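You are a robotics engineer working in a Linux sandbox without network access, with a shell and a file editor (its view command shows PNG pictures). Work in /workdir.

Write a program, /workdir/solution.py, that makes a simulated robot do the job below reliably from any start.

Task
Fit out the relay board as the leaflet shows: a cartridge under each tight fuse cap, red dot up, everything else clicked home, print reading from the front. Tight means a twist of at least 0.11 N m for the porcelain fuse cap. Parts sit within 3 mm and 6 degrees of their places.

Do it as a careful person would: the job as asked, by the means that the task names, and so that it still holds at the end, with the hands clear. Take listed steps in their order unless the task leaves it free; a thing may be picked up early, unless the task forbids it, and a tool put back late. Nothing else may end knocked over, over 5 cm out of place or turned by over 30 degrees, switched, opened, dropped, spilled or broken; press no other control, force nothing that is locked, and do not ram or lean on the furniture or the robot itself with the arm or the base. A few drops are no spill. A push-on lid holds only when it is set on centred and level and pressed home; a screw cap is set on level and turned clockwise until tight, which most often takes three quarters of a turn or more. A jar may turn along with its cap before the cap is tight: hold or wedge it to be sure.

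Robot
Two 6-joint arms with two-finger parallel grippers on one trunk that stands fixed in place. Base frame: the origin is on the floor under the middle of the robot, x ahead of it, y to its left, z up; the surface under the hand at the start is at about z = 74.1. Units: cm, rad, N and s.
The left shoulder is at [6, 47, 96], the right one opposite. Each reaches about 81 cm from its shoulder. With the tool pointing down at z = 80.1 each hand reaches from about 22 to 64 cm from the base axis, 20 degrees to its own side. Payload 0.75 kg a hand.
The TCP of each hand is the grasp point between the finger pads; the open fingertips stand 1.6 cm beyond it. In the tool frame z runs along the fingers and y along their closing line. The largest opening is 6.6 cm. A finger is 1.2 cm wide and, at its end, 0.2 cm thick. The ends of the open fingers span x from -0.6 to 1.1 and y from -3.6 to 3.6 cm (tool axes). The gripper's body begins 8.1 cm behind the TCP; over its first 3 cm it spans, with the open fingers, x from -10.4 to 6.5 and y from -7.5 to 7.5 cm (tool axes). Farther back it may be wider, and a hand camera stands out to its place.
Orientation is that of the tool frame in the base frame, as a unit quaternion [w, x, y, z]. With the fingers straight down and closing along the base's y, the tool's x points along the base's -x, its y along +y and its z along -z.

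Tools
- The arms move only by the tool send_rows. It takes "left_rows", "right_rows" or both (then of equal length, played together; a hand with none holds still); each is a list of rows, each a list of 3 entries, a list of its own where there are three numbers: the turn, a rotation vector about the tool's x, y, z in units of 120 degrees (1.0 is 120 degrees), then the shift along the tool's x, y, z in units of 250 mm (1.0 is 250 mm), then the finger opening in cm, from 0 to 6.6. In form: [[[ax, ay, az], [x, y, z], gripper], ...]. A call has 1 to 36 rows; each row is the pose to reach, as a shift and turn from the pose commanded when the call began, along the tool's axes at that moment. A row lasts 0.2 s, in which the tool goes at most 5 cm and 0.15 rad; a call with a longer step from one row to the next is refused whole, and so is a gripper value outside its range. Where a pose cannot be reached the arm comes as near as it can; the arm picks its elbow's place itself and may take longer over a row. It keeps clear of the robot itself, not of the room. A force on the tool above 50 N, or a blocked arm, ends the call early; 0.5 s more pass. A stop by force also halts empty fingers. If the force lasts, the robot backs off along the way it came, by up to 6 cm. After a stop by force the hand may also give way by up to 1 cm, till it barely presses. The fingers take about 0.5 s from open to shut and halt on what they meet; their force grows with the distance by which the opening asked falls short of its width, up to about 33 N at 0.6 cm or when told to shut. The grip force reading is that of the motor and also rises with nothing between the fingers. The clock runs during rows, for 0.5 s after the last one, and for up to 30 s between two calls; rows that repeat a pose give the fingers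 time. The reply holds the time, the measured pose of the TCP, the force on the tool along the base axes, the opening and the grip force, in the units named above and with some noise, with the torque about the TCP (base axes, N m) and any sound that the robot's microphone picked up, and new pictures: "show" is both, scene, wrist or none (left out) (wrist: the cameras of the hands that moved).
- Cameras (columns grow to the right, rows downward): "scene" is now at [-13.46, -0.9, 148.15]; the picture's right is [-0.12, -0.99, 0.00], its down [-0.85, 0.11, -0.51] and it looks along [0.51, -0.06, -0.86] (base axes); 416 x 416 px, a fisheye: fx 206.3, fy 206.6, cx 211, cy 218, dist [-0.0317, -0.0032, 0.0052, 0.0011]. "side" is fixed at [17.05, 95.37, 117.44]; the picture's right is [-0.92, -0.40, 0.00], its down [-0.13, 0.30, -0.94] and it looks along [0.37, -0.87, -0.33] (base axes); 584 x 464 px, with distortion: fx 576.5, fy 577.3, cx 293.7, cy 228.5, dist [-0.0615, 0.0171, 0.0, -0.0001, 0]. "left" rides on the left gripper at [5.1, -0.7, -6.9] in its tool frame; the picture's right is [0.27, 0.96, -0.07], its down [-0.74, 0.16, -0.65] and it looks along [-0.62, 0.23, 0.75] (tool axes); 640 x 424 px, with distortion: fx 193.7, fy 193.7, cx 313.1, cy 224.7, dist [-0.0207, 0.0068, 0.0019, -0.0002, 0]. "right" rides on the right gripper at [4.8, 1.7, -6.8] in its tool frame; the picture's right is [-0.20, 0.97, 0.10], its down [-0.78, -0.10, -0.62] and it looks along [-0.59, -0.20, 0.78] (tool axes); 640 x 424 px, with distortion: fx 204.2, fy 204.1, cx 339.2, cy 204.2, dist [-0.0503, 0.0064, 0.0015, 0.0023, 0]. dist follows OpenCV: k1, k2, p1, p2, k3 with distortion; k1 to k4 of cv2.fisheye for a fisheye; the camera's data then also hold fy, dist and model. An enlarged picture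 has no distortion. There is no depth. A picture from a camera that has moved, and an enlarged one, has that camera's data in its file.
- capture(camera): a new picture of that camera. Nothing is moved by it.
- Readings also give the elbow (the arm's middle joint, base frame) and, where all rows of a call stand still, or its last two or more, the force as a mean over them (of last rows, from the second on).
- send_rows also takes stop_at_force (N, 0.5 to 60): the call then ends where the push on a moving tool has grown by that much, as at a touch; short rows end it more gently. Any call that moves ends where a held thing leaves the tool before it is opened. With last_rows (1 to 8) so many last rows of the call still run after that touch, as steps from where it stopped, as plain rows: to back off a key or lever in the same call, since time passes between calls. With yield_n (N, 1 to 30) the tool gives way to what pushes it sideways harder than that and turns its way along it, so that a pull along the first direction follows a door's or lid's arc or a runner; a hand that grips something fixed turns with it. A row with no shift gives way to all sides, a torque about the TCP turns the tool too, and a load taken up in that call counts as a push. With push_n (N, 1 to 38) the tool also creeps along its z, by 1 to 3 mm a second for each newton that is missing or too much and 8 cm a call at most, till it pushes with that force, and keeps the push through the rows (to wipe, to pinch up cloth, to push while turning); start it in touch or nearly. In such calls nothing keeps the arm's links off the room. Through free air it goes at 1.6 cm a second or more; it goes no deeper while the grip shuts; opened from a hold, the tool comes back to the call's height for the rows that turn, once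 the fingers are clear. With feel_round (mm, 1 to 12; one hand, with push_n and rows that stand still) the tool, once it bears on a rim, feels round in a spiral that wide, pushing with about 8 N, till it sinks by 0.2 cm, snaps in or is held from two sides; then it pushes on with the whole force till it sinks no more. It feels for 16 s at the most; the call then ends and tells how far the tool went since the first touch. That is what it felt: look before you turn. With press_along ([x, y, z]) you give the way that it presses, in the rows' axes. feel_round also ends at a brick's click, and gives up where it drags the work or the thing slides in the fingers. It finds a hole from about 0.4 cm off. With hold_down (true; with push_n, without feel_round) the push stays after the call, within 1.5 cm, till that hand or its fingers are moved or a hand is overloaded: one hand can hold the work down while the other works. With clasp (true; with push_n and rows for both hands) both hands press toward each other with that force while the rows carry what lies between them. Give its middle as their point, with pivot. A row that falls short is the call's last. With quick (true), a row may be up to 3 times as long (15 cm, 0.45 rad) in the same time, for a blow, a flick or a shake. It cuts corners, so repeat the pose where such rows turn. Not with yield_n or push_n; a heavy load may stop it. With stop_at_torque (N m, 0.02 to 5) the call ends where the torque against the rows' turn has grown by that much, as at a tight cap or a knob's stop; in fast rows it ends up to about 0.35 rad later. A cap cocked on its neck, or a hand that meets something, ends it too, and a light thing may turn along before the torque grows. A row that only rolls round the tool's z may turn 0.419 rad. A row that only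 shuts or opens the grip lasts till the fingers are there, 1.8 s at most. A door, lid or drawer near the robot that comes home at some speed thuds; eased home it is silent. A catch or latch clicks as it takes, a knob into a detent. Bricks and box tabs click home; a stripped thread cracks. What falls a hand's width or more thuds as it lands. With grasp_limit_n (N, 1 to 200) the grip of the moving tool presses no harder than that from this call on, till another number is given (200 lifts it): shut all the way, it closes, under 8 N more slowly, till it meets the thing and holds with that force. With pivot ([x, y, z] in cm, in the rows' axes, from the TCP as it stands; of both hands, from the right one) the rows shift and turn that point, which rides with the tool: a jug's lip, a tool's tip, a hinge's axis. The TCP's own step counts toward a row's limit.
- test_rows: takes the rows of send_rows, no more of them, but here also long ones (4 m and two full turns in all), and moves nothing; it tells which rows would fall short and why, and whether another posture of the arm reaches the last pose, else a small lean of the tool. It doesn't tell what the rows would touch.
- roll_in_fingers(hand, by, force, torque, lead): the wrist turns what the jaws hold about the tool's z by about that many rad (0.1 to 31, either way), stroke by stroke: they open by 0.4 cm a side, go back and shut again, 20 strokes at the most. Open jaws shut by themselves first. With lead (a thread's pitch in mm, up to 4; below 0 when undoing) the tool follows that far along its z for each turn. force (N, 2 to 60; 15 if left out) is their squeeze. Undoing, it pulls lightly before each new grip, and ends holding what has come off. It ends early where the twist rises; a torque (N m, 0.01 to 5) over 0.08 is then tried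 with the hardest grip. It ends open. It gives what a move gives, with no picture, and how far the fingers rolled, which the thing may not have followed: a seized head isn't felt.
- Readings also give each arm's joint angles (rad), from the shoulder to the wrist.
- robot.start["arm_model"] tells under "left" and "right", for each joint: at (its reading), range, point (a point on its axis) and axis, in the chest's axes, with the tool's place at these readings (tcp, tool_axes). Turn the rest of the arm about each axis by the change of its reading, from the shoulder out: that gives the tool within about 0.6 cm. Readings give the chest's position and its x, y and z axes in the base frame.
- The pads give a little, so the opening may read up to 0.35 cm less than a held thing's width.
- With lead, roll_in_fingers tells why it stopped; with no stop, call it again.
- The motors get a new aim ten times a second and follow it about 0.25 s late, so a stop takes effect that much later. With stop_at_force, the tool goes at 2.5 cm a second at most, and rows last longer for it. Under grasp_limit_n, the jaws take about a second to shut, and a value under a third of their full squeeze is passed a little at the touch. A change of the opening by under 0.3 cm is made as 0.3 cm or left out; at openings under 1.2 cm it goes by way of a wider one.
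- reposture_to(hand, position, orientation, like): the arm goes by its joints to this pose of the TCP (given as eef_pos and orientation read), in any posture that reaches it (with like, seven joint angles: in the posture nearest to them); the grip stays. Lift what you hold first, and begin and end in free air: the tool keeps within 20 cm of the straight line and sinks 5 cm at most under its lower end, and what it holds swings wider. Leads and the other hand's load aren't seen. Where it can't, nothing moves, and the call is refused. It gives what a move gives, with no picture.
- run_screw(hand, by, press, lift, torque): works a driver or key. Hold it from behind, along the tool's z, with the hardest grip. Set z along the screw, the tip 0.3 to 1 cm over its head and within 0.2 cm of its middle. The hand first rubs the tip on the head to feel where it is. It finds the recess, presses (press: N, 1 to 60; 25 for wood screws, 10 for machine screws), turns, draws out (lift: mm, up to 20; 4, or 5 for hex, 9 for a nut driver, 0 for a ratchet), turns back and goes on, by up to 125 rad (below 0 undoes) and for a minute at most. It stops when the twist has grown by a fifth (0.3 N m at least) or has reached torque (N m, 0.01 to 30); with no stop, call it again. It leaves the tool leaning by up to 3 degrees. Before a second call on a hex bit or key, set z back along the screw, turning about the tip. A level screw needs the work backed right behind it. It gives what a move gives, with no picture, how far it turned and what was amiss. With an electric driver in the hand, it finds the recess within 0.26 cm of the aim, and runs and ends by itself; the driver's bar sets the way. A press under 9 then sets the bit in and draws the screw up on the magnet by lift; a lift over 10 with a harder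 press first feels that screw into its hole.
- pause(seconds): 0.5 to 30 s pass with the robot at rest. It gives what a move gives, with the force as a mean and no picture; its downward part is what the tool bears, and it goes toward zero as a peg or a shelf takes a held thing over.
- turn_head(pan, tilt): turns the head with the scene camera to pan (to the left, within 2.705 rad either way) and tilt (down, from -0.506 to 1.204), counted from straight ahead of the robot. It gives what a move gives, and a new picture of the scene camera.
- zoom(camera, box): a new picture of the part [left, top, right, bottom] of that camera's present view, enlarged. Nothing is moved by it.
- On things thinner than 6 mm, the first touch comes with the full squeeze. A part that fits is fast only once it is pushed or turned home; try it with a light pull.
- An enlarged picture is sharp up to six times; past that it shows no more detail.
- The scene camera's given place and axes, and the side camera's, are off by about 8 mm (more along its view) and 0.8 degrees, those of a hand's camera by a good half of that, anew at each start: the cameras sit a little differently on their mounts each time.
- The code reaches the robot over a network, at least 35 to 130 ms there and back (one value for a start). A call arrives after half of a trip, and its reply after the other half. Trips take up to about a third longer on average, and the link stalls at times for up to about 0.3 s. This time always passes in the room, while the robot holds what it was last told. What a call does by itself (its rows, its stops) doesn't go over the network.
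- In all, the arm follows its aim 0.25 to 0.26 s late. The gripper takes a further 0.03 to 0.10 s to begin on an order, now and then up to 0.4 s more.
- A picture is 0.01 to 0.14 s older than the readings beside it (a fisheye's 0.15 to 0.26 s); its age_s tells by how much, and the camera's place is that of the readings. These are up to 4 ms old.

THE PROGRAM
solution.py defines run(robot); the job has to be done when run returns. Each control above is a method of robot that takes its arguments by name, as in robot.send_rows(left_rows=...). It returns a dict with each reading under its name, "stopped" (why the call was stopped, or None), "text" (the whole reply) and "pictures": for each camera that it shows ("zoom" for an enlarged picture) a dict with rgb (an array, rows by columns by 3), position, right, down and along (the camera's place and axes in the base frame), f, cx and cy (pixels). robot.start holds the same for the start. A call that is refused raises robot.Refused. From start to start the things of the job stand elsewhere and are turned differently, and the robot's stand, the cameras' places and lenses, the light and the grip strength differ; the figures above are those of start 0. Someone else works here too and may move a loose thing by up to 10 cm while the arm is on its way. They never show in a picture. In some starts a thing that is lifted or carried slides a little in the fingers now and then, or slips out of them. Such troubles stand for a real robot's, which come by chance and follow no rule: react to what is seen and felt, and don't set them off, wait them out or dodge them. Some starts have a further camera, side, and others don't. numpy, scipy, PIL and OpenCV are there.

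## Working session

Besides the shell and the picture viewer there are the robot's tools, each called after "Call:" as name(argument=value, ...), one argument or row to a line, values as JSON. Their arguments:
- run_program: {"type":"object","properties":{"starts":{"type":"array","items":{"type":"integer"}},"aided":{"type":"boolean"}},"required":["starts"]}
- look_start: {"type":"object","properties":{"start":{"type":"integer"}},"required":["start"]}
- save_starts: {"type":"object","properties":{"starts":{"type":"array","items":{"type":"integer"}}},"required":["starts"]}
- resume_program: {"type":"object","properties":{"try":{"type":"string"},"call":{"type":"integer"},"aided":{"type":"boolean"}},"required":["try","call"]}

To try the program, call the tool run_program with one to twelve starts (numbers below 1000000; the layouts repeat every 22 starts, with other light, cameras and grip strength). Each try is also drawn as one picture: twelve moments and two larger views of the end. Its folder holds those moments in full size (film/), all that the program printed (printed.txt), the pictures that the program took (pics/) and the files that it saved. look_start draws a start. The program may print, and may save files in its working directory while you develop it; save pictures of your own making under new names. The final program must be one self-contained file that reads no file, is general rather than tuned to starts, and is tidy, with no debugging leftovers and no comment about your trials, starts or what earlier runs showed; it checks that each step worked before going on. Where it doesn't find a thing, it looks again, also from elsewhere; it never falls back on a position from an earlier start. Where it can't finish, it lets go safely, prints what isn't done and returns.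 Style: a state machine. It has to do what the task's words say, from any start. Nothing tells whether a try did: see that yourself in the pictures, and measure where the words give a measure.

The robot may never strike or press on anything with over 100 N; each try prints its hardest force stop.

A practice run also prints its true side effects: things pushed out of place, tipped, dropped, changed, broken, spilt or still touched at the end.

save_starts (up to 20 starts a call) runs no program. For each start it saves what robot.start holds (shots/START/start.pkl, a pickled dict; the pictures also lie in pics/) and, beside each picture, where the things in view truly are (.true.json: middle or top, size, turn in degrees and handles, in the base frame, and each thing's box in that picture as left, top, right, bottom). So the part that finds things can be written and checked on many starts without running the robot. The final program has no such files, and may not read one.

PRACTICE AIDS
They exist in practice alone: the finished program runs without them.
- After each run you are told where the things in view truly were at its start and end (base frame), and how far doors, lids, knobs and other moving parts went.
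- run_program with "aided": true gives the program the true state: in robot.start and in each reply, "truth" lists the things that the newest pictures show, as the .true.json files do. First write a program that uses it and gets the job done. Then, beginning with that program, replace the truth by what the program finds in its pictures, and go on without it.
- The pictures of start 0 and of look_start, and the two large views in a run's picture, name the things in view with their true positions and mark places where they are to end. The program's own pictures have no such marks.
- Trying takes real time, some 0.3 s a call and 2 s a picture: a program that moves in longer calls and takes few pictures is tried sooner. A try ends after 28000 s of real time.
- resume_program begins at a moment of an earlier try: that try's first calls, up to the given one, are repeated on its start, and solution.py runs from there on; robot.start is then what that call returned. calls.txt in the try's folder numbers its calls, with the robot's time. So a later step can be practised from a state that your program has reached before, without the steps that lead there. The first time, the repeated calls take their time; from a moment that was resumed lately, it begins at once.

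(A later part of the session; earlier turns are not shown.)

Call:
run_program(
  starts=[7,8,10,11,13,14,15,16,17,18,19,20],
)

```text
start 7: the program ran to its end; ended at 1922 s after 1314 calls; force stops 0; side effects: none; picture: runs/019_start7/film.png
truly, at the start (base frame, cm): fuse cartridge middle [54.5, 25.3, 75.8], turned -106.0 degrees; fuse cartridge middle [55.3, 30.7, 75.8], turned -114.0 degrees; fuse cartridge middle [46.9, 32.3, 75.8], turned -96.0 degrees; porcelain fuse cap middle [63.4, 23.5, 75.4], turned -91.0 degrees; porcelain fuse cap middle [63.1, 31.2, 75.4], turned -78.0 degrees; porcelain fuse cap middle [64.5, 41.2, 75.4], turned -36.0 degrees; blue plug-in relay middle [31.3, 20.2, 75.4], turned -76.0 degrees; orange plug-in relay middle [32.5, 30.3, 75.4], turned -95.0 degrees; orange plug-in relay middle [40.3, 24.0, 75.4], turned -76.0 degrees; blue plug-in relay middle [47.4, 26.0, 75.4], turned -120.0 degrees; plug-in timer middle [31.4, -15.9, 76.7], turned -70.0 degrees; plug-in timer middle [38.9, -31.9, 76.7], turned -72.0 degrees; auxiliary contact block middle [47.4, -19.7, 75.1], turned -107.0 degrees; green terminal block middle [43.7, 41.5, 74.8], turned -50.0 degrees; orange terminal block middle [54.3, 36.4, 74.8], turned -119.0 degrees; duct cover middle [58.4, -27.4, 73.9], turned -67.0 degrees
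truly, at the end (base frame, cm): fuse cartridge middle [60.1, 16.8, 78.9], turned -136.0 degrees; fuse cartridge middle [59.9, 4.3, 78.0], turned 118.0 degrees; fuse cartridge middle [60.0, 10.6, 77.9], turned -161.0 degrees; porcelain fuse cap middle [60.0, 4.3, 79.0], turned 131.0 degrees; porcelain fuse cap middle [67.9, 1.3, 75.0], turned 146.0 degrees; porcelain fuse cap middle [60.0, 10.6, 79.0], turned 103.0 degrees; blue plug-in relay middle [51.1, 16.9, 77.7], turned -90.0 degrees; orange plug-in relay middle [51.1, 5.7, 77.7], turned -90.0 degrees; orange plug-in relay middle [51.1, 11.3, 77.7], turned -90.0 degrees; blue plug-in relay middle [51.1, 0.1, 77.7], turned -90.0 degrees; plug-in timer middle [59.9, -9.7, 79.0], turned -91.0 degrees; plug-in timer middle [51.0, -9.7, 79.0], turned -90.0 degrees; auxiliary contact block middle [59.9, -2.4, 82.8], turned -91.0 degrees; green terminal block middle [40.7, 11.7, 76.5], turned -91.0 degrees; orange terminal block middle [40.6, -3.9, 76.5], turned -90.0 degrees; duct cover middle [44.8, 11.2, 77.1], turned -90.0 degrees
Not done: fuse cap 1 of 3.

start 8: the program ran to its end; ended at 1984 s after 1522 calls; force stops 0; side effects: none; picture: runs/019_start8/film.png
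truly, at the start (base frame, cm): fuse cartridge middle [50.9, 19.3, 76.1], turned -60.0 degrees; fuse cartridge middle [56.1, 19.4, 76.1], turned -103.0 degrees; fuse cartridge middle [45.1, 38.8, 76.1], turned -123.0 degrees; porcelain fuse cap middle [63.4, 19.8, 75.6], turned -83.0 degrees; porcelain fuse cap middle [62.1, 26.0, 75.6], turned -78.0 degrees; porcelain fuse cap middle [68.5, 36.4, 75.6], turned -33.0 degrees; blue plug-in relay middle [56.2, 41.4, 75.6], turned 168.0 degrees; orange plug-in relay middle [48.8, 29.7, 75.6], turned -84.0 degrees; orange plug-in relay middle [48.2, -27.6, 75.6], turned 69.0 degrees; blue plug-in relay middle [34.1, 21.1, 75.6], turned -107.0 degrees; plug-in timer middle [32.8, -8.0, 76.9], turned -84.0 degrees; plug-in timer middle [37.7, 27.2, 76.9], turned -1.0 degrees; auxiliary contact block middle [47.6, -17.6, 75.4], turned -98.0 degrees; green terminal block middle [46.4, 24.9, 75.1], turned 22.0 degrees; orange terminal block middle [32.2, 16.4, 75.1], turned 12.0 degrees; duct cover middle [56.9, -32.7, 74.2], turned -91.0 degrees
truly, at the end (base frame, cm): fuse cartridge middle [59.6, 2.1, 78.1], turned -110.0 degrees; fuse cartridge middle [60.4, 13.9, 79.2], turned -137.0 degrees; fuse cartridge middle [59.8, 8.1, 78.7], turned 127.0 degrees; porcelain fuse cap middle [26.7, -11.9, 75.6], turned -127.0 degrees; porcelain fuse cap middle [59.6, 2.1, 79.1], turned -88.0 degrees; porcelain fuse cap middle [66.4, -2.4, 75.3], turned -131.0 degrees; blue plug-in relay middle [50.9, -1.6, 77.9], turned -93.0 degrees; orange plug-in relay middle [51.5, 9.1, 77.8], turned -93.0 degrees; orange plug-in relay middle [51.3, 3.8, 77.8], turned -93.0 degrees; blue plug-in relay middle [51.9, 14.5, 77.8], turned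 -93.0 degrees; plug-in timer middle [58.8, -11.3, 79.1], turned -94.0 degrees; plug-in timer middle [50.5, -10.8, 79.1], turned -93.0 degrees; auxiliary contact block middle [59.3, -4.4, 82.7], turned -93.0 degrees; green terminal block middle [41.6, 10.0, 76.7], turned -94.0 degrees; orange terminal block middle [40.8, -4.8, 76.7], turned -94.0 degrees; duct cover middle [45.5, 9.3, 77.3], turned -93.0 degrees
Not done: fuse cap 2 of 3.
Not done: fuse cap 1 of 3.
Not done: duct cover 2 of 2.

start 10: the program ran to its end; ended at 2160 s after 1252 calls; force stops 0; side effects: none; picture: runs/019_start10/film.png
truly, at the start (base frame, cm): fuse cartridge middle [45.2, 25.3, 77.1], turned -132.0 degrees; fuse cartridge middle [50.6, 22.0, 77.1], turned -75.0 degrees; fuse cartridge middle [54.4, 27.1, 77.1], turned -60.0 degrees; porcelain fuse cap middle [66.4, 22.1, 76.7], turned -95.0 degrees; porcelain fuse cap middle [64.6, 31.4, 76.7], turned -34.0 degrees; porcelain fuse cap middle [67.1, 39.8, 76.7], turned -19.0 degrees; blue plug-in relay middle [44.8, 19.8, 76.7], turned -111.0 degrees; orange plug-in relay middle [34.0, 11.9, 76.7], turned -28.0 degrees; orange plug-in relay middle [36.4, 26.3, 76.7], turned -61.0 degrees; blue plug-in relay middle [55.7, 22.9, 76.7], turned -66.0 degrees; plug-in timer middle [33.0, -11.4, 77.9], turned -67.0 degrees; plug-in timer middle [32.4, -22.4, 77.9], turned -137.0 degrees; auxiliary contact block middle [42.4, -18.6, 76.5], turned -57.0 degrees; green terminal block middle [49.4, 36.8, 76.2], turned -52.0 degrees; orange terminal block middle [30.1, 34.6, 76.2], turned -106.0 degrees; duct cover middle [58.3, -27.8, 75.4], turned -86.0 degrees
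truly, at the end (base frame, cm): fuse cartridge middle [58.3, 9.5, 79.0], turned 154.0 degrees; fuse cartridge middle [58.2, 4.0, 79.0], turned -134.0 degrees; fuse cartridge middle [58.4, 15.1, 79.0], turned -91.0 degrees; porcelain fuse cap middle [58.3, 9.5, 79.9], turned 74.0 degrees; porcelain fuse cap middle [58.3, 4.0, 79.9], turned 88.0 degrees; porcelain fuse cap middle [58.4, 15.1, 79.9], turned 162.0 degrees; blue plug-in relay middle [50.4, 0.2, 78.7], turned -91.0 degrees; orange plug-in relay middle [50.5, 10.2, 78.7], turned -91.0 degrees; orange plug-in relay middle [50.4, 5.2, 78.7], turned -91.0 degrees; blue plug-in relay middle [50.5, 15.2, 78.7], turned -91.0 degrees; plug-in timer middle [50.3, -8.4, 79.9], turned -91.0 degrees; plug-in timer middle [58.1, -8.5, 80.0], turned -91.0 degrees; auxiliary contact block middle [58.2, -2.0, 83.3], turned -91.0 degrees; green terminal block middle [41.2, 10.7, 77.7], turned -91.0 degrees; orange terminal block middle [41.0, -3.2, 77.7], turned -91.0 degrees; duct cover middle [44.9, 10.0, 78.7], turned -91.0 degrees
Not done: duct cover 1 of 2.
Not done: duct cover 2 of 2.

start 11: the program ran to its end; ended at 1576 s after 979 calls; force stops 0; side effects: none; picture: runs/019_start11/film.png
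truly, at the start (base frame, cm): fuse cartridge middle [53.4, 32.4, 77.3], turned -63.0 degrees; fuse cartridge middle [58.5, 37.8, 77.3], turned -68.0 degrees; fuse cartridge middle [49.0, 44.1, 77.3], turned -110.0 degrees; porcelain fuse cap middle [65.0, 26.9, 76.8], turned -117.0 degrees; porcelain fuse cap middle [64.7, 38.6, 76.8], turned -44.0 degrees; porcelain fuse cap middle [70.6, 44.9, 76.8], turned -54.0 degrees; blue plug-in relay middle [36.2, 25.9, 76.8], turned 39.0 degrees; orange plug-in relay middle [41.3, 31.8, 76.8], turned 133.0 degrees; orange plug-in relay middle [60.7, 30.0, 76.8], turned 12.0 degrees; blue plug-in relay middle [51.1, 38.3, 76.8], turned -93.0 degrees; plug-in timer middle [31.0, -3.6, 78.1], turned -63.0 degrees; plug-in timer middle [38.1, -11.1, 78.1], turned -90.0 degrees; auxiliary contact block middle [46.7, 30.8, 76.6], turned -111.0 degrees; green terminal block middle [49.0, -8.6, 76.3], turned -26.0 degrees; orange terminal block middle [45.2, 40.6, 76.3], turned 66.0 degrees; duct cover middle [45.8, -21.6, 75.4], turned -70.0 degrees
truly, at the end (base frame, cm): fuse cartridge middle [60.8, 16.2, 79.3], turned -119.0 degrees; fuse cartridge middle [60.3, 10.2, 79.3], turned 167.0 degrees; fuse cartridge middle [61.4, 22.2, 79.3], turned -160.0 degrees; porcelain fuse cap middle [61.4, 22.2, 80.3], turned -144.0 degrees; porcelain fuse cap middle [60.3, 10.2, 80.3], turned -82.0 degrees; porcelain fuse cap middle [60.8, 16.2, 80.3], turned -158.0 degrees; blue plug-in relay middle [52.9, 23.0, 79.0], turned -95.0 degrees; orange plug-in relay middle [52.4, 17.6, 79.0], turned -95.0 degrees; orange plug-in relay middle [51.9, 12.2, 79.0], turned -95.0 degrees; blue plug-in relay middle [51.4, 6.8, 79.0], turned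 -95.0 degrees; plug-in timer middle [50.5, -2.7, 80.4], turned -94.0 degrees; plug-in timer middle [58.9, -3.5, 80.5], turned -99.0 degrees; auxiliary contact block middle [59.8, 3.7, 84.0], turned -95.0 degrees; green terminal block middle [42.3, 18.9, 77.9], turned -95.0 degrees; orange terminal block middle [41.0, 3.8, 77.9], turned -95.0 degrees; duct cover middle [46.3, 18.0, 78.5], turned 85.0 degrees
The relay board is fitted out.

start 13: the program ran to its end; ended at 2091 s after 1345 calls; force stops 0; side effects: none; picture: runs/019_start13/film.png
truly, at the start (base frame, cm): fuse cartridge middle [51.5, 29.4, 77.3], turned -95.0 degrees; fuse cartridge middle [50.1, 37.1, 77.3], turned -132.0 degrees; fuse cartridge middle [47.1, 46.4, 77.3], turned -72.0 degrees; porcelain fuse cap middle [58.5, 28.2, 76.8], turned -76.0 degrees; porcelain fuse cap middle [58.9, 35.4, 76.8], turned -31.0 degrees; porcelain fuse cap middle [58.4, 41.1, 76.8], turned 15.0 degrees; blue plug-in relay middle [46.1, 28.0, 76.8], turned -83.0 degrees; orange plug-in relay middle [36.3, 26.4, 76.8], turned 122.0 degrees; orange plug-in relay middle [32.6, -5.5, 76.8], turned 115.0 degrees; blue plug-in relay middle [45.6, 33.7, 76.8], turned -70.0 degrees; plug-in timer middle [28.9, 29.8, 78.1], turned -64.0 degrees; plug-in timer middle [41.4, -24.5, 78.1], turned -80.0 degrees; auxiliary contact block middle [46.5, -15.3, 76.6], turned -93.0 degrees; green terminal block middle [31.9, 43.1, 76.3], turned 76.0 degrees; orange terminal block middle [35.6, 33.3, 76.3], turned 85.0 degrees; duct cover middle [58.5, -22.1, 75.4], turned -62.0 degrees
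truly, at the end (base frame, cm): fuse cartridge middle [58.3, 9.2, 79.3], turned -148.0 degrees; fuse cartridge middle [57.8, 15.0, 79.2], turned -172.0 degrees; fuse cartridge middle [57.4, 20.8, 79.3], turned 166.0 degrees; porcelain fuse cap middle [57.4, 20.8, 80.2], turned 95.0 degrees; porcelain fuse cap middle [58.3, 9.2, 80.2], turned 80.0 degrees; porcelain fuse cap middle [58.4, 41.1, 76.8], turned 15.0 degrees; blue plug-in relay middle [49.1, 20.2, 79.0], turned -85.0 degrees; orange plug-in relay middle [49.5, 14.9, 79.0], turned -85.0 degrees; orange plug-in relay middle [49.9, 9.7, 79.0], turned -85.0 degrees; blue plug-in relay middle [50.4, 4.4, 79.0], turned -85.0 degrees; plug-in timer middle [51.1, -4.7, 80.2], turned -85.0 degrees; plug-in timer middle [59.4, -4.0, 80.2], turned -85.0 degrees; auxiliary contact block middle [58.8, 2.8, 83.8], turned -85.0 degrees; green terminal block middle [39.7, 14.5, 77.9], turned -85.0 degrees; orange terminal block middle [40.9, -0.1, 77.9], turned -85.0 degrees; duct cover middle [43.6, 14.3, 78.5], turned -85.0 degrees
Not done: fuse cartridge 2 of 3.
Not done: fuse cap 2 of 3.

start 14: the program ran to its end; ended at 2066 s after 1343 calls; force stops 1, the hardest at 50 N; side effects: none; picture: runs/019_start14/film.png
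truly, at the start (base frame, cm): fuse cartridge middle [57.3, 25.2, 77.2], turned -82.0 degrees; fuse cartridge middle [55.7, 33.8, 77.2], turned -107.0 degrees; fuse cartridge middle [51.7, 43.4, 77.2], turned -57.0 degrees; porcelain fuse cap middle [62.0, 27.5, 76.7], turned -70.0 degrees; porcelain fuse cap middle [66.3, 34.3, 76.7], turned -74.0 degrees; porcelain fuse cap middle [71.9, 39.0, 76.7], turned 23.0 degrees; blue plug-in relay middle [33.5, 16.1, 76.7], turned -83.0 degrees; orange plug-in relay middle [34.8, 28.8, 76.7], turned -113.0 degrees; orange plug-in relay middle [47.2, 26.1, 76.7], turned -110.0 degrees; blue plug-in relay middle [40.7, 29.7, 76.7], turned -72.0 degrees; plug-in timer middle [32.9, -8.1, 78.0], turned -104.0 degrees; plug-in timer middle [40.3, -14.4, 78.0], turned -105.0 degrees; auxiliary contact block middle [49.2, -13.2, 76.5], turned -104.0 degrees; green terminal block middle [46.9, 34.5, 76.2], turned -46.0 degrees; orange terminal block middle [29.1, 35.4, 76.2], turned -53.0 degrees; duct cover middle [56.7, -19.0, 75.3], turned -103.0 degrees
truly, at the end (base frame, cm): fuse cartridge middle [58.7, 13.0, 79.2], turned -108.0 degrees; fuse cartridge middle [58.8, 7.0, 79.2], turned -166.0 degrees; fuse cartridge middle [58.7, 19.0, 79.2], turned -103.0 degrees; porcelain fuse cap middle [58.7, 19.0, 80.2], turned 15.0 degrees; porcelain fuse cap middle [58.8, 13.0, 80.2], turned -5.0 degrees; porcelain fuse cap middle [71.9, 39.0, 76.7], turned 23.0 degrees; blue plug-in relay middle [50.2, 19.0, 78.9], turned -90.0 degrees; orange plug-in relay middle [50.3, 8.2, 78.9], turned -90.0 degrees; orange plug-in relay middle [50.3, 13.6, 78.9], turned -90.0 degrees; blue plug-in relay middle [50.3, 2.8, 78.9],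 turned -90.0 degrees; plug-in timer middle [58.8, -6.5, 80.3], turned -90.0 degrees; plug-in timer middle [50.3, -6.5, 80.2], turned -90.0 degrees; auxiliary contact block middle [58.8, 0.5, 83.9], turned -92.0 degrees; green terminal block middle [40.2, 13.9, 77.8], turned -90.0 degrees; orange terminal block middle [40.2, -1.0, 77.8], turned -90.0 degrees; duct cover middle [44.2, 13.5, 78.4], turned 90.0 degrees
Not done: fuse cartridge 3 of 3.
Not done: fuse cap 3 of 3.

start 15: the program ran to its end; ended at 1492 s after 981 calls; force stops 0; side effects: none; picture: runs/019_start15/film.png
truly, at the start (base frame, cm): fuse cartridge middle [52.9, 31.8, 76.6], turned -87.0 degrees; fuse cartridge middle [53.7, 36.6, 76.6], turned -92.0 degrees; fuse cartridge middle [64.4, 39.5, 76.6], turned -129.0 degrees; porcelain fuse cap middle [65.8, 33.7, 76.2], turned -89.0 degrees; porcelain fuse cap middle [59.4, 35.5, 76.2], turned -33.0 degrees; porcelain fuse cap middle [57.1, 50.7, 76.2], turned 10.0 degrees; blue plug-in relay middle [35.0, 27.4, 76.2], turned -65.0 degrees; orange plug-in relay middle [39.1, 32.1, 76.2], turned -94.0 degrees; orange plug-in relay middle [44.2, -14.0, 76.2], turned 131.0 degrees; blue plug-in relay middle [44.1, 32.7, 76.2], turned -114.0 degrees; plug-in timer middle [31.4, 20.0, 77.4], turned 64.0 degrees; plug-in timer middle [31.6, -14.7, 77.4], turned -115.0 degrees; auxiliary contact block middle [51.1, -13.6, 76.0], turned -65.0 degrees; green terminal block middle [45.3, 46.2, 75.7], turned 88.0 degrees; orange terminal block middle [25.9, 38.0, 75.7], turned 109.0 degrees; duct cover middle [59.3, -18.7, 74.8], turned -96.0 degrees
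truly, at the end (base frame, cm): 
Not done: fuse cap 3 of 3.
Not done: fuse cap 2 of 3.
Not done: fuse cap 1 of 3.
Not done: orange relay 2 of 2.

start 16: the program ran to its end; ended at 1631 s after 1022 calls; force stops 0; side effects: none; picture: runs/019_start16/film.png
truly, at the start (base frame, cm): fuse cartridge middle [49.3, 23.3, 77.2], turned -118.0 degrees; fuse cartridge middle [49.2, 32.0, 77.2], turned -98.0 degrees; fuse cartridge middle [54.1, 36.0, 77.2], turned -99.0 degrees; porcelain fuse cap middle [59.9, 20.9, 76.7], turned -50.0 degrees; porcelain fuse cap middle [61.8, 29.7, 76.7], turned -70.0 degrees; porcelain fuse cap middle [69.1, 37.3, 76.7], turned -28.0 degrees; blue plug-in relay middle [36.0, 25.4, 76.7], turned 85.0 degrees; orange plug-in relay middle [29.4, -13.8, 76.7], turned -91.0 degrees; orange plug-in relay middle [45.9, 26.6, 76.7], turned -98.0 degrees; blue plug-in relay middle [39.1, 18.4, 76.7], turned -62.0 degrees; plug-in timer middle [33.5, 12.8, 78.0], turned 73.0 degrees; plug-in timer middle [38.4, -31.1, 78.0], turned -70.0 degrees; auxiliary contact block middle [39.3, -18.3, 76.5], turned -55.0 degrees; green terminal block middle [37.9, 33.7, 76.2], turned 62.0 degrees; orange terminal block middle [30.6, 35.2, 76.2], turned 86.0 degrees; duct cover middle [49.8, -23.9, 75.4], turned -61.0 degrees
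truly, at the end (base frame, cm): fuse cartridge middle [58.5, 8.7, 79.0], turned 145.0 degrees; fuse cartridge middle [58.3, 3.0, 79.0], turned -166.0 degrees; fuse cartridge middle [58.7, 14.2, 79.0], turned -130.0 degrees; porcelain fuse cap middle [58.3, 3.1, 80.0], turned 103.0 degrees; porcelain fuse cap middle [58.5, 8.7, 80.0], turned 9.0 degrees; porcelain fuse cap middle [58.7, 14.2, 80.0], turned 76.0 degrees; blue plug-in relay middle [50.3, -0.5, 78.8], turned -92.0 degrees; orange plug-in relay middle [50.5, 4.5, 78.8], turned -92.0 degrees; orange plug-in relay middle [50.6, 9.5, 78.8], turned -92.0 degrees; blue plug-in relay middle [50.8, 14.5, 78.8], turned -92.0 degrees; plug-in timer middle [50.1, -9.2, 80.0], turned -92.0 degrees; plug-in timer middle [58.0, -9.4, 80.0], turned -92.0 degrees; auxiliary contact block middle [58.2, -2.9, 83.4], turned -92.0 degrees; green terminal block middle [41.3, 10.1, 77.7], turned -92.0 degrees; orange terminal block middle [40.9, -3.8, 77.7], turned -92.0 degrees; duct cover middle [45.0, 9.6, 78.3], turned 88.0 degrees
The relay board is fitted out.

start 17: the program ran to its end; ended at 1821 s after 1142 calls; force stops 0; side effects: none; picture: runs/019_start17/film.png
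truly, at the start (base frame, cm): fuse cartridge middle [48.1, 23.5, 75.8], turned -101.0 degrees; fuse cartridge middle [52.8, 24.6, 75.8], turned -79.0 degrees; fuse cartridge middle [48.5, 30.4, 75.8], turned -56.0 degrees; porcelain fuse cap middle [61.8, 26.8, 75.3], turned -84.0 degrees; porcelain fuse cap middle [61.2, 34.8, 75.3], turned -49.0 degrees; porcelain fuse cap middle [60.5, 41.5, 75.3], turned 6.0 degrees; blue plug-in relay middle [37.2, 21.7, 75.3], turned 76.0 degrees; orange plug-in relay middle [32.1, 16.9, 75.3], turned -83.0 degrees; orange plug-in relay middle [35.8, 36.9, 75.3], turned 178.0 degrees; blue plug-in relay middle [43.2, 29.6, 75.3], turned 120.0 degrees; plug-in timer middle [35.3, -11.3, 76.6], turned -81.0 degrees; plug-in timer middle [41.4, -17.2, 76.6], turned -109.0 degrees; auxiliary contact block middle [51.1, -16.0, 75.1], turned -94.0 degrees; green terminal block middle [42.0, 38.6, 74.8], turned -75.0 degrees; orange terminal block middle [47.1, 35.2, 74.8], turned -3.0 degrees; duct cover middle [59.2, -24.7, 73.9], turned -69.0 degrees
truly, at the end (base frame, cm): fuse cartridge middle [58.6, 12.0, 77.8], turned -150.0 degrees; fuse cartridge middle [58.7, 17.8, 77.8], turned -145.0 degrees; fuse cartridge middle [58.6, 6.1, 77.8], turned -149.0 degrees; porcelain fuse cap middle [58.6, 12.0, 78.7], turned 159.0 degrees; porcelain fuse cap middle [58.6, 6.1, 78.7], turned 171.0 degrees; porcelain fuse cap middle [58.7, 17.8, 78.7], turned -83.0 degrees; blue plug-in relay middle [50.2, 2.2, 77.5], turned -91.0 degrees; orange plug-in relay middle [50.4, 12.7, 77.5], turned -91.0 degrees; orange plug-in relay middle [50.3, 7.5, 77.5], turned -91.0 degrees; blue plug-in relay middle [50.4, 17.9, 77.5], turned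 -91.0 degrees; plug-in timer middle [58.2, -7.1, 78.8], turned -91.0 degrees; plug-in timer middle [50.1, -6.9, 78.7], turned -91.0 degrees; auxiliary contact block middle [58.5, -0.2, 82.3], turned -91.0 degrees; green terminal block middle [40.5, 13.2, 76.4], turned -91.0 degrees; orange terminal block middle [40.3, -1.4, 76.4], turned -91.0 degrees; duct cover middle [44.4, 12.7, 76.9], turned -91.0 degrees
The relay board is fitted out.

start 18: the program ran to its end; ended at 1885 s after 1111 calls; force stops 0; side effects: tf clamp was pushed out of place; picture: runs/019_start18/film.png
truly, at the start (base frame, cm): fuse cartridge middle [58.8, 28.4, 76.9], turned -91.0 degrees; fuse cartridge middle [64.8, 35.5, 76.9], turned -88.0 degrees; fuse cartridge middle [60.1, 41.3, 76.9], turned -78.0 degrees; porcelain fuse cap middle [63.8, 25.6, 76.4], turned -97.0 degrees; porcelain fuse cap middle [72.3, 33.9, 76.4], turned -9.0 degrees; porcelain fuse cap middle [65.1, 43.7, 76.4], turned 14.0 degrees; blue plug-in relay middle [43.7, 35.7, 76.4], turned -34.0 degrees; orange plug-in relay middle [42.7, 31.0, 76.4], turned -84.0 degrees; orange plug-in relay middle [48.7, 27.1, 76.4], turned -76.0 degrees; blue plug-in relay middle [48.4, 34.7, 76.4], turned -64.0 degrees; plug-in timer middle [41.8, -16.3, 77.8], turned -101.0 degrees; plug-in timer middle [40.9, -25.5, 77.8], turned -84.0 degrees; auxiliary contact block middle [51.0, -19.0, 76.1], turned -117.0 degrees; green terminal block middle [38.0, 25.7, 75.8], turned 7.0 degrees; orange terminal block middle [36.4, 30.4, 75.8], turned 78.0 degrees; duct cover middle [58.3, -25.8, 74.8], turned -103.0 degrees
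truly, at the end (base frame, cm): fuse cartridge middle [61.4, 6.0, 79.1], turned -167.0 degrees; fuse cartridge middle [61.5, 12.4, 79.0], turned -135.0 degrees; fuse cartridge middle [61.7, 18.9, 80.2], turned -110.0 degrees; porcelain fuse cap middle [61.4, 6.0, 80.1], turned -10.0 degrees; porcelain fuse cap middle [61.5, 12.4, 80.1], turned 34.0 degrees; porcelain fuse cap middle [72.0, 22.1, 76.0], turned 168.0 degrees; blue plug-in relay middle [52.1, 1.6, 78.8], turned -91.0 degrees; orange plug-in relay middle [52.3, 7.5, 78.8], turned -91.0 degrees; orange plug-in relay middle [52.4, 13.3, 78.8], turned -91.0 degrees; blue plug-in relay middle [52.4, 19.0, 78.8], turned -91.0 degrees; plug-in timer middle [47.9, -17.6, 76.9], turned -96.0 degrees; plug-in timer middle [61.2, -8.6, 80.2], turned -91.0 degrees; auxiliary contact block middle [61.3, -1.0, 84.1], turned -91.0 degrees; green terminal block middle [41.5, 13.8, 77.5], turned -91.0 degrees; orange terminal block middle [41.2, -2.3, 77.5], turned -91.0 degrees; duct cover middle [45.8, 13.2, 78.2], turned 89.0 degrees
Not done: fuse cap 1 of 3.
Not done: timer 1 of 2.
Not done: duct cover 2 of 2.

start 19: the program ran to its end; ended at 2252 s after 1576 calls; force stops 1, the hardest at 54 N; side effects: none; picture: runs/019_start19/film.png
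truly, at the start (base frame, cm): fuse cartridge middle [57.4, 34.5, 76.1], turned -106.0 degrees; fuse cartridge middle [50.4, 40.7, 76.1], turned -81.0 degrees; fuse cartridge middle [45.8, 40.0, 76.1], turned -73.0 degrees; porcelain fuse cap middle [62.0, 32.9, 75.7], turned -70.0 degrees; porcelain fuse cap middle [61.5, 39.6, 75.7], turned -32.0 degrees; porcelain fuse cap middle [58.5, 50.1, 75.7], turned 7.0 degrees; blue plug-in relay middle [32.4, 31.1, 75.7], turned -47.0 degrees; orange plug-in relay middle [40.4, 37.9, 75.7], turned -82.0 degrees; orange plug-in relay middle [48.1, 33.0, 75.7], turned -85.0 degrees; blue plug-in relay middle [35.1, 35.3, 75.7], turned -97.0 degrees; plug-in timer middle [37.4, -13.9, 77.0], turned -93.0 degrees; plug-in timer middle [40.2, -26.2, 77.0], turned -104.0 degrees; auxiliary contact block middle [50.6, -11.8, 75.4], turned -59.0 degrees; green terminal block middle [37.3, 46.7, 75.1], turned -65.0 degrees; orange terminal block middle [53.2, 44.0, 75.1], turned -81.0 degrees; duct cover middle [58.7, -15.9, 74.2], turned -70.0 degrees
truly, at the end (base frame, cm): fuse cartridge middle [60.4, 13.7, 78.3], turned -174.0 degrees; fuse cartridge middle [59.7, 19.9, 78.3], turned -105.0 degrees; fuse cartridge middle [58.9, 26.1, 79.0], turned -126.0 degrees; porcelain fuse cap middle [69.0, 15.5, 75.3], turned 163.0 degrees; porcelain fuse cap middle [59.7, 19.9, 79.3], turned 39.0 degrees; porcelain fuse cap middle [60.4, 13.7, 79.3], turned 19.0 degrees; blue plug-in relay middle [50.1, 25.1, 78.0], turned -83.0 degrees; orange plug-in relay middle [50.8, 19.5, 78.0], turned -83.0 degrees; orange plug-in relay middle [51.5, 13.9, 78.0], turned -83.0 degrees; blue plug-in relay middle [52.1, 8.4, 78.0], turned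 -83.0 degrees; plug-in timer middle [37.4, -13.9, 77.0], turned -93.0 degrees; plug-in timer middle [53.3, -1.3, 79.3], turned -83.0 degrees; auxiliary contact block middle [61.2, 7.0, 83.1], turned -83.0 degrees; green terminal block middle [40.3, 18.6, 76.9], turned -83.0 degrees; orange terminal block middle [42.1, 3.1, 76.9], turned -84.0 degrees; duct cover middle [44.5, 18.6, 77.4], turned -83.0 degrees
Not done: fuse cap 2 of 3.
Not done: fuse cap 1 of 3.
Not done: timer 2 of 2.
Not done: duct cover 2 of 2.
Not done: green terminal block 1 of 1.

start 20: the program ran to its end; ended at 2815 s after 2088 calls; force stops 8, the hardest at 52 N; side effects: none; picture: runs/019_start20/film.png
truly, at the start (base frame, cm): fuse cartridge middle [56.9, 18.7, 75.7], turned -79.0 degrees; fuse cartridge middle [55.6, 28.4, 75.7], turned -107.0 degrees; fuse cartridge middle [58.9, 36.6, 75.7], turned -81.0 degrees; porcelain fuse cap middle [61.3, 21.6, 75.2], turned -85.0 degrees; porcelain fuse cap middle [68.0, 25.7, 75.2], turned -45.0 degrees; porcelain fuse cap middle [73.2, 32.5, 75.2], turned -52.0 degrees; blue plug-in relay middle [33.9, 15.8, 75.2], turned -80.0 degrees; orange plug-in relay middle [39.6, 23.1, 75.2], turned -124.0 degrees; orange plug-in relay middle [51.2, 19.5, 75.2], turned -78.0 degrees; blue plug-in relay middle [45.6, 29.2, 75.2], turned -93.0 degrees; plug-in timer middle [27.6, -16.8, 76.6], turned -122.0 degrees; plug-in timer middle [37.1, -29.2, 76.6], turned -76.0 degrees; auxiliary contact block middle [47.5, -22.4, 74.9], turned -143.0 degrees; green terminal block middle [45.3, 36.3, 74.6], turned -84.0 degrees; orange terminal block middle [48.1, 23.5, 74.6], turned -72.0 degrees; duct cover middle [56.5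, -31.1, 73.7], turned -100.0 degrees
truly, at the end (base frame, cm): fuse cartridge middle [60.1, 6.5, 77.8], turned -69.0 degrees; fuse cartridge middle [59.6, 0.3, 77.8], turned -74.0 degrees; fuse cartridge middle [60.5, 12.8, 77.8], turned 179.0 degrees; porcelain fuse cap middle [60.1, 6.5, 79.9], turned -25.0 degrees; porcelain fuse cap middle [59.6, 0.3, 78.9], turned 91.0 degrees; porcelain fuse cap middle [60.5, 12.8, 78.9], turned 88.0 degrees; blue plug-in relay middle [50.4, -3.6, 77.5], turned -94.0 degrees; orange plug-in relay middle [50.8, 2.2, 77.5], turned -95.0 degrees; orange plug-in relay middle [51.2, 7.8, 77.5], turned -94.0 degrees; blue plug-in relay middle [51.6, 13.5, 77.5], turned -94.0 degrees; plug-in timer middle [49.7, -13.3, 78.9], turned -94.0 degrees; plug-in timer middle [58.6, -13.9, 78.9], turned -94.0 degrees; auxiliary contact block middle [59.2, -6.6, 82.7], turned -92.0 degrees; green terminal block middle [40.6, 9.0, 76.3], turned -94.0 degrees; orange terminal block middle [39.5, -6.8, 76.3], turned -94.0 degrees; duct cover middle [44.8, 8.2, 77.0], turned -94.0 degrees
Not done: fuse cap 2 of 3.
```

```bash
cd /workdir
python dev/sum.py 019 7 | cut -c1-150
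```

```text
019_start7 #1314 t1922 r1696 report ok 16 surv 9 insp 34 drag 3 set_ 4 alig 25 put_ 3
     #368 align fuse cap fit left | hold [-2.0 -0.1 0.0 0.1 5.5 -0.0] 0.25 0.49 [-2.
     #388 insert fuse cap fit left | SETBACK the hand does not get to its place
     #403 survey fuse cap fit left | missing [('fuse cap', 1)]
     #895 inspect duct cover fit left | seen 0.20 [6.0 -16.8 -0.0 -0.0 0.0 16.7]
     #898 survey duct cover fit left | missing [('fuse cap', 1)]
     #951 survey duct cover drag right | missing [('fuse cap', 1)]
     #1192 align orange terminal block fit right | SETBACK the hand does not get to its place
019_start8 #1522 t1984 r1877 report ok 14 surv 20 insp 35 drag 12 set_ 7 alig 37 put_ 5
     #741 insert fuse cap fit left | SETBACK the hand does not get to its place
     #756 survey fuse cap fit left | missing [('fuse cap', 2)]
     #855 carry timer fit right | hold [11.0 0.2 -3.9 0.1 -8.9 -0.1] 0.21 0.40 [11
     #906 carry timer stage left | SETBACK stopped in row 5 (left hand): the held thing left the tool; the commanded pose is now the measured one
     #910 survey timer stage left | missing [('fuse cap', 2)]
     #1240 survey duct cover drag right | missing [('fuse cap', 2)]
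019_start10 #1252 t2160 r1988 report ok 15 surv 22 insp 41 drag 19 alig 16
     #490 verify contact block fit right | VERDICT contact block BAD [ 0.39 -0.03  1.56  0.13 -0.24  0.41] 0.60 False
     #517 take timer fit right | SETBACK the hand does not get to its place
     #821 verify duct cover fit right | VERDICT duct cover BAD [-0.01 -0.25 -0.21 -0.09  0.04 -0.41] 0.67 False
     #827 inspect duct cover fit left | seen 0.85 [0.0 -2.2 0.0 0.0 0.0 2.9]
     #829 survey duct cover fit left | missing [('duct cover', 1)]
     #847 survey duct cover drag right | missing [('duct cover', 1)]
019_start11 #979 t1576 r1453 report ok 17 surv 2 insp 20 set_ 2 alig 17
     #550 inspect contact block fit left | seen 0.76 [-8.4 19.4 -0.0 -0.0 -0.0 178.2]
019_start13 #1345 t2090 r1770 report ok 15 surv 5 insp 32 drag 2 set_ 13 alig 27 put_ 10
     #128 verify fuse cartridge fit left | VERDICT fuse cartridge BAD [ 0.07 -0.2   0.35  0.31  0.09 -0.  ] 0.13 True
     #142 align fuse cartridge fit left | SETBACK the hand does not get to its place
     #517 inspect fuse cartridge fit left | seen 0.71 [-16.3 4.9 -0.0 0.0 -0.0 -0.0]
     #1169 carry duct cover stage right | hold [-0.7 -0.3 -4.1 -0.1 0.8 -0.1] 0.61 0.89 [-
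019_start14 #1343 t2066 r1787 report ok 15 surv 6 insp 36 drag 2 set_ 13 alig 27 put_ 11
     #83 verify fuse cartridge fit left | VERDICT fuse cartridge BAD [ 0.03 -0.5  -1.71  0.64  0.04  0.  ] 0.22 True
     #96 align fuse cartridge fit left | SETBACK the hand does not get to its place
     #990 inspect orange relay fit left | seen 0.05 [2.0 -19.7 0.0 0.0 0.0 -165.0]
     #1259 carry orange terminal block fit left | SETBACK stopped in row 8 (left hand): the held thing left the tool; the commanded pose is now the me
     #1299 release orange terminal block fit left | SETBACK stopped in row 6 (left hand): the force on the tool passed its limit at 50 N (the readings
019_start15 #981 t1492 r1415 report ok 13 surv 18 insp 24 drag 2 set_ 3 alig 17
     #242 release fuse cap fit left | SETBACK the arm fell short
     #246 survey fuse cap fit left | missing [('fuse cap', 1)]
     #289 insert fuse cap fit left | SETBACK the hand does not get to its place
     #731 inspect orange relay stage right | seen 0.56 [1.9 19.9 -0.0 -0.0 -0.0 48.0]
     #734 survey orange relay stage right | missing [('fuse cap', 3), ('orange relay', 1)]
     #829 survey duct cover drag right | missing [('fuse cap', 3), ('orange relay', 1)]
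     #892 press duct cover fit right | #898 send_rows: heard: pop
019_start16 #1022 t1631 r1368 report ok 17 surv 2 insp 23 drag 1 set_ 3 alig 18
019_start17 #1142 t1821 r1644 report ok 17 surv 10 insp 30 drag 9 set_ 2 alig 17
     #708 carry blue relay fit left | hold [2.3 0.3 -2.3 0.1 -4.2 0.0] 0.21 0.70 [ 2.2
019_start18 #1111 t1885 r1877 report ok 14 surv 18 insp 33 drag 7 set_ 2 alig 15
     #294 carry fuse cap fit left | hold [-0.8 -0.3 -3.1 -0.1 4.0 0.0] 0.17 0.42 [-0
     #316 insert fuse cap fit left | SETBACK the hand does not get to its place
     #327 recover fuse cap fit left | #328 send_rows: heard: thud
     #330 survey fuse cap fit left | missing [('fuse cap', 1)]
     #547 carry timer fit right | SETBACK stopped in row 7 (right hand): the held thing left the tool; the commanded pose is now the measured one
     #550 survey timer fit right | missing [('fuse cap', 1), ('timer', 1)]
     #878 survey duct cover drag right | missing [('fuse cap', 1), ('timer', 1)]
019_start19 #1576 t2252 r2033 report ok 12 surv 29 insp 39 drag 13 set_ 6 alig 31 put_ 4
     #328 screw fuse cap fit left | SETBACK the fuse cap is not in the fingers
     #427 insert fuse cap fit left | SETBACK the hand does not get to its place
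     #441 survey fuse cap fit left | missing [('fuse cap', 1)]
     #452 inspect fuse cap stage left | seen 0.44 [-12.7 -6.4 -0.0 -0.0 0.0 0.0]
     #455 survey fuse cap stage left | missing [('fuse cap', 2)]
     #604 align contact block fit left | hold [-1.5 -3.1 -0.2 -4.1 2.1 -0.1] 0.27 0.49 [-
     #916 survey contact block fit left | missing [('fuse cap', 2)]
019_start20 #2088 t2815 r2461 report ok 16 surv 10 insp 40 set_ 12 alig 63 put_ 11
     #302 insert fuse cap fit left | SETBACK the hand does not get to its place
     #1303 release contact block fit right | #1305 send_rows: heard: pop | stopped in row 4 (right hand): the force on the tool passed its limit at 51
     #1303 release contact block fit right | SETBACK stopped in row 4 (right hand): the force on the tool passed its limit at 51 N (the readings are f
     #1372 release timer fit right | SETBACK stopped in row 5 (right hand): the force on the tool passed its limit at 50 N (the readings are from afte
     #1374 recover timer fit right | #1376 send_rows: heard: pop
     #1377 survey timer fit right | missing [('fuse cap', 1)]
     #1850 verify duct cover fit right | VERDICT duct cover BAD [ 0.    0.38  4.06 -0.1   0.05  0.96] 0.22 False
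```

```bash
cd /workdir && cat > dev/lg.sh <<'E'
#!/bin/bash
# lg.sh RUN FROM TO [width]
awk -v a=$2 -v b=$3 '/^#/{n=substr($1,2)+0} n>=a && n<=b' /workdir/runs/$1/log.txt | grep -vE " (choose|fasten)$" | sed -E 's/ t[0-9]+ r[0-9]+//; s/  +/ /g; s/(hold \[[^]]*\] [0-9.]+ [0-9.]+) \[[^]]*\]/\1/' | cut -c1-${4:-130}
E
chmod +x dev/lg.sh; dev/lg.sh 019_start7 330 402; echo; dev/lg.sh 019_start18 280 329; echo; dev/lg.sh 019_start20 255 360
```

```text
#330 verify
 board [0.1 -0.3 -0.2 -0.1 0.2 -0.2] 0.73
 VERDICT fuse cap ok [-0.1 0.06 0.1 -0.07 -0.23 0.06] 0.68 True
#333 inspect fuse cap fit left cost 5.46 tilt 35 [63.48 30.46]
 seen 1.69 [0.9 1.5 0.0 -0.0 -0.0 0.0]
#335 take
#343 carry
 hold [0.9 -0.3 0.8 -0.0 -0.3 0.0] 0.61 0.61 w 3.42 3.49
#345 align
 bring 5.37 at 5.42 [0.96 0.85] F [ 1.78 -1.32 -2.24]
 hold [0.3 0.2 0.1 -0.0 -0.2 0.0] 0.58 0.60 w 3.42 3.49
 board [0.6 -0.2 -0.1 0.0 -0.2 -0.1] 0.68
#366 insert
 push 5 h 4.41 [ 0.32 -0.86 3.14 -0.48 -0.19 0.4 ] F [-1.1 0.38 8.92]
#368 align
 bring 5.37 at 5.36 [-0.14 0.53] F [ 4.71 -3.99 -1.77]
 hold [-2.0 -0.1 0.0 0.1 5.5 -0.0] 0.25 0.49 w 3.42 3.49
 board [0.3 -0.2 -0.3 0.0 -0.2 -0.1] 0.67
#388 insert
 push 5 h 4.38 [ 1.71 -0.57 1.8 -0.22 -0.29 0.16] F [-2.44 1.89 9.17]
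SETBACK the hand does not get to its place
#400 recover

#281 release
#283 verify
 board [0.4 -0.0 -0.7 -0.0 0.1 0.0] 0.76
 VERDICT fuse cap ok [-0.03 0. 0.07 -0.18 -0.21 -0.01] 0.64 True
#286 inspect fuse cap fit left cost 5.15 tilt 35 [65.02 43.11]
 seen 1.68 [-0.8 -0.2 -0.0 0.0 -0.0 0.0]
#288 take
#294 carry
 hold [-0.8 -0.3 -3.1 -0.1 4.0 0.0] 0.17 0.42 w 3.46 3.61
#296 align
 bring 5.54 at 5.56 [0.48 0.11] F [-0.4 0.4 -1.7]
 hold [-0.1 -0.1 -0.2 -0.1 -0.1 0.1] 0.45 0.37 w 3.46 3.61
 board [0.2 -0.7 -0.2 -0.0 -0.1 -0.1] 0.71
#316 insert
SETBACK the hand does not get to its place
#327 recover
 #328 send_rows: heard: thud

#278 release
#280 verify
 board [0.7 -0.1 -0.3 -0.3 0.0 -0.1] 0.70
 VERDICT fuse cap ok [-0.19 -0.02 -0.04 -0.07 -0.24 0. ] 0.59 True
#283 inspect fuse cap fit left cost 6.91 tilt 40 [62.08 21.48]
 seen 1.67 [1.4 0.7 0.0 -0.0 0.0 0.0]
#285 take
#290 carry
 hold [0.7 -0.6 0.2 -0.1 -0.1 0.1] 0.59 0.63 w 3.41 3.53
#292 align
 bring 5.42 at 5.54 [0.03 0.13] F [ 0.3 -0.6 -2.9]
 hold [0.4 0.1 -0.4 0.1 -0.3 -0.1] 0.65 0.59 w 3.41 3.53
 board [0.5 0.1 -0.6 -0.1 -0.1 0.1] 0.68
#302 insert
SETBACK the hand does not get to its place
#313 recover
#316 survey
 missing []
#327 inspect fuse cap fit left cost 7.24 tilt 40 [74.01 32.29]
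 seen 1.68 [-0.1 1.8 -0.0 0.0 -0.0 -0.0]
#329 take
#339 carry
 hold [0.1 0.1 0.6 0.0 -0.2 -0.0] 0.54 0.61 w 3.46 3.53
#341 align
 bring 5.42 at 5.35 [ 0.09 -0.4 ] F [ 4. -3. 7.6]
 hold [-0.0 0.0 -0.4 -0.0 -0.1 0.0] 0.65 0.64 w 3.46 3.53
 board [0.6 0.5 -0.2 -0.0 -0.1 0.0] 0.69
#348 insert
 push 5 h 5.33 [-0.61 0.34 0.23 -0.04 0.42 0.32] F [ 0.54 0.37 13.2 ]
#350 align
 bring 5.42 at 5.36 [-0.24 0.24] F [ 0.7 -0.1 1.3]
 hold [-0.1 -0.0 -0.4 0.0 -0.1 -0.0] 0.63 0.63 w 3.46 3.53
 board [0.5 0.5 -0.4 -0.0 -0.1 0.0] 0.68
#357 insert
 push 5 h 5.31 [-1.35 -0.9 0.34 0.02 0.2 0.02] F [ 0.03 0.65 12.13]
#359 align
 bring 5.42 at 5.32 [-0.05 0.13] F [ 5.1 -5.5 -2. ]
 hold [0.0 0.1 0.4 0.0 -0.0 -0.0] 0.59 0.63 w 3.46 3.53
 board [0.5 0.2 -0.2 -0.1 -0.1 -0.0] 0.67
```

```bash
cd /workdir && cat > tmp/a1.py <<'E'
import sys;sys.path.insert(0,'dev')
from lib import *
S=module('h');R=[]
for d in glob.glob(f'runs/{sys.argv[1]}_*'):
    L=[l.split() for l in open(d+'/log.txt') if l[0]=='#'];st=pickle.load(open(d+'/states.pkl','rb'))
    for a,b in zip(L,L[1:]):
        if a[3]=='inspect': kind=' '.join(a[4:a.index('cost')-2]);arm=a[a.index('cost')-1]
        if a[3]=='align' and b[3]=='insert':
            n=int(b[0][1:]);q=pickle.loads(st[n])['arms'][arm=='right'];R.append((n-int(a[0][1:]),kind,q['joints'],q['trim'],d[-2:],n))
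N=np.array([r[0] for r in R]);Q=np.array([r[2] for r in R]);print(np.bincount(N))
for name,x,bins in(('elbow',Q[:,2],[0,.7,.85,1,1.2,1.5,3]),('|q3|',abs(Q[:,3]),[0,.2,.4,.6,.8,1,3]),('q4',Q[:,4],[0,.5,.7,.9,1.1,3])):
    print(name,[(b,int(((x>=a)&(x<b)).sum()),round(float(N[(x>=a)&(x<b)].mean()),1)) for a,b in zip(bins,bins[1:]) if ((x>=a)&(x<b)).any()])
for r in sorted(R,key=lambda r:-r[0])[:24:2]: print(r[0],r[1],r[2],r[4],r[5],r[3][:,1:3].ravel()*57.3)
E
python tmp/a1.py 019
cat > tmp/x_set.py <<'E'
@wrapm(Arm,'follow')
def _(s,go,path,*a):
    q=s.joints.copy();a0=s.aim.copy();go();g=s.forward(path[-1])
    log('    mv want',(path[-1]-q)/DEG,'aim',(s.aim-a0)/DEG,'miss',(s.joints-path[-1])/DEG,'mm',-s.error(g,PAD)[:3]*10)
Job.fasten=lambda s:None
Job.recover=lambda s:None
E
python dev/build.py dev/dbg.py tmp/x_set.py 019_start18:296
```

```text
[ 0  0  0  5  9  8 12 12 16 12 15 12 28 14 16  9  8  7  8  7  9 59]
elbow [(0.7, 1, 6.0), (0.85, 64, 12.2), (1, 93, 14.0), (1.2, 75, 14.4), (1.5, 25, 13.6), (3, 8, 9.5)]
|q3| [(0.2, 99, 13.2), (0.4, 38, 15.5), (0.6, 76, 12.6), (0.8, 43, 14.1), (1, 2, 11.5), (3, 8, 13.6)]
q4 [(0.5, 5, 15.4), (0.7, 25, 12.9), (0.9, 51, 13.1), (1.1, 140, 13.6), (3, 45, 13.7)]
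21 blue relay [-0.57  0.76  1.26 -0.05  1.06  1.09] 17 682 [ 0.38  0.17  0.29 -0.5 ]
21 blue relay [-0.93  0.99  0.89  0.61  0.94 -1.15] 18 701 [-0.12  0.18  0.18 -0.45]
21 fuse cartridge [-0.53  0.93  0.89 -0.07  0.95  0.09] 19 83 [ 0.1   0.02  0.21 -0.33]
21 contact block [-0.7   0.88  1.02  0.57  0.6  -0.86] 19 656 [ 0.17  0.12  0.37 -0.42]
21 timer [ 0.92  0.94  1.01 -0.76  0.78  1.23] 19 981 [ 0.06  0.18  0.34 -0.33]
21 fuse cartridge [-0.81  0.98  0.96  0.8   0.55 -0.99] t8 83 [ 0.12  0.26 -0.03 -0.32]
21 timer [ 0.7   0.83  1.04 -0.08  1.17  0.87] t8 985 [ 0.04  0.3   0.18 -0.39]
21 green terminal block [-0.84  0.72  1.36  0.12  1.02 -0.8 ] t8 1478 [ 0.09  0.17  0.04 -0.45]
21 orange relay [-0.63  0.87  1.03 -0.3   1.08  1.04] 14 1069 [ 0.09  0.33  0.11 -0.5 ]
21 fuse cap [-0.74  0.98  0.82  0.51  0.89 -0.9 ] 20 441 [-0.05  0.13  0.1  -0.25]
21 fuse cap [-0.74  0.98  0.82  0.51  0.9  -0.91] 20 590 [ 0.19  0.08  0.22 -0.5 ]
21 fuse cap [-0.74  0.98  0.81  0.53  0.9  -0.92] 20 731 [ 0.34 -0.    0.2  -0.48]
```

Call:
resume_program(
  try="019_start18",
  call=296,
)

```text
start 18: the program ran to its end; ended at 546 s after 36 calls; force stops 0; side effects: rb cap2 is still touched; picture: runs/020_start18/film.png
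truly, at the start (base frame, cm): fuse cartridge middle [58.8, 28.4, 76.9], turned -91.0 degrees; fuse cartridge middle [64.8, 35.5, 76.9], turned -88.0 degrees; fuse cartridge middle [60.1, 41.3, 76.9], turned -78.0 degrees; porcelain fuse cap middle [63.8, 25.6, 76.4], turned -97.0 degrees; porcelain fuse cap middle [72.3, 33.9, 76.4], turned -9.0 degrees; porcelain fuse cap middle [65.1, 43.7, 76.4], turned 14.0 degrees; blue plug-in relay middle [43.7, 35.7, 76.4], turned -34.0 degrees; orange plug-in relay middle [42.7, 31.0, 76.4], turned -84.0 degrees; orange plug-in relay middle [48.7, 27.1, 76.4], turned -76.0 degrees; blue plug-in relay middle [48.4, 34.7, 76.4], turned -64.0 degrees; plug-in timer middle [41.8, -16.3, 77.8], turned -101.0 degrees; plug-in timer middle [40.9, -25.5, 77.8], turned -84.0 degrees; auxiliary contact block middle [51.0, -19.0, 76.1], turned -117.0 degrees; green terminal block middle [38.0, 25.7, 75.8], turned 7.0 degrees; orange terminal block middle [36.4, 30.4, 75.8], turned 78.0 degrees; duct cover middle [58.3, -25.8, 74.8], turned -103.0 degrees
truly, at the end (base frame, cm): fuse cartridge middle [61.4, 6.0, 79.1], turned -167.0 degrees; fuse cartridge middle [61.6, 12.4, 79.0], turned -134.0 degrees; fuse cartridge middle [61.7, 18.9, 80.2], turned -110.0 degrees; porcelain fuse cap middle [61.4, 6.0, 80.1], turned -10.0 degrees; porcelain fuse cap middle [72.3, 33.9, 76.4], turned -9.0 degrees; porcelain fuse cap middle [62.0, 12.2, 84.1], turned -6.0 degrees; blue plug-in relay middle [43.7, 35.7, 76.4], turned -34.0 degrees; orange plug-in relay middle [42.7, 31.0, 76.4], turned -84.0 degrees; orange plug-in relay middle [48.7, 27.1, 76.4], turned -76.0 degrees; blue plug-in relay middle [48.4, 34.7, 76.4], turned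 -64.0 degrees; plug-in timer middle [41.8, -16.3, 77.8], turned -101.0 degrees; plug-in timer middle [40.9, -25.5, 77.8], turned -84.0 degrees; auxiliary contact block middle [51.0, -19.0, 76.1], turned -117.0 degrees; green terminal block middle [38.0, 25.7, 75.8], turned 7.0 degrees; orange terminal block middle [36.4, 30.4, 75.8], turned 78.0 degrees; duct cover middle [58.3, -25.8, 74.8], turned -103.0 degrees
```

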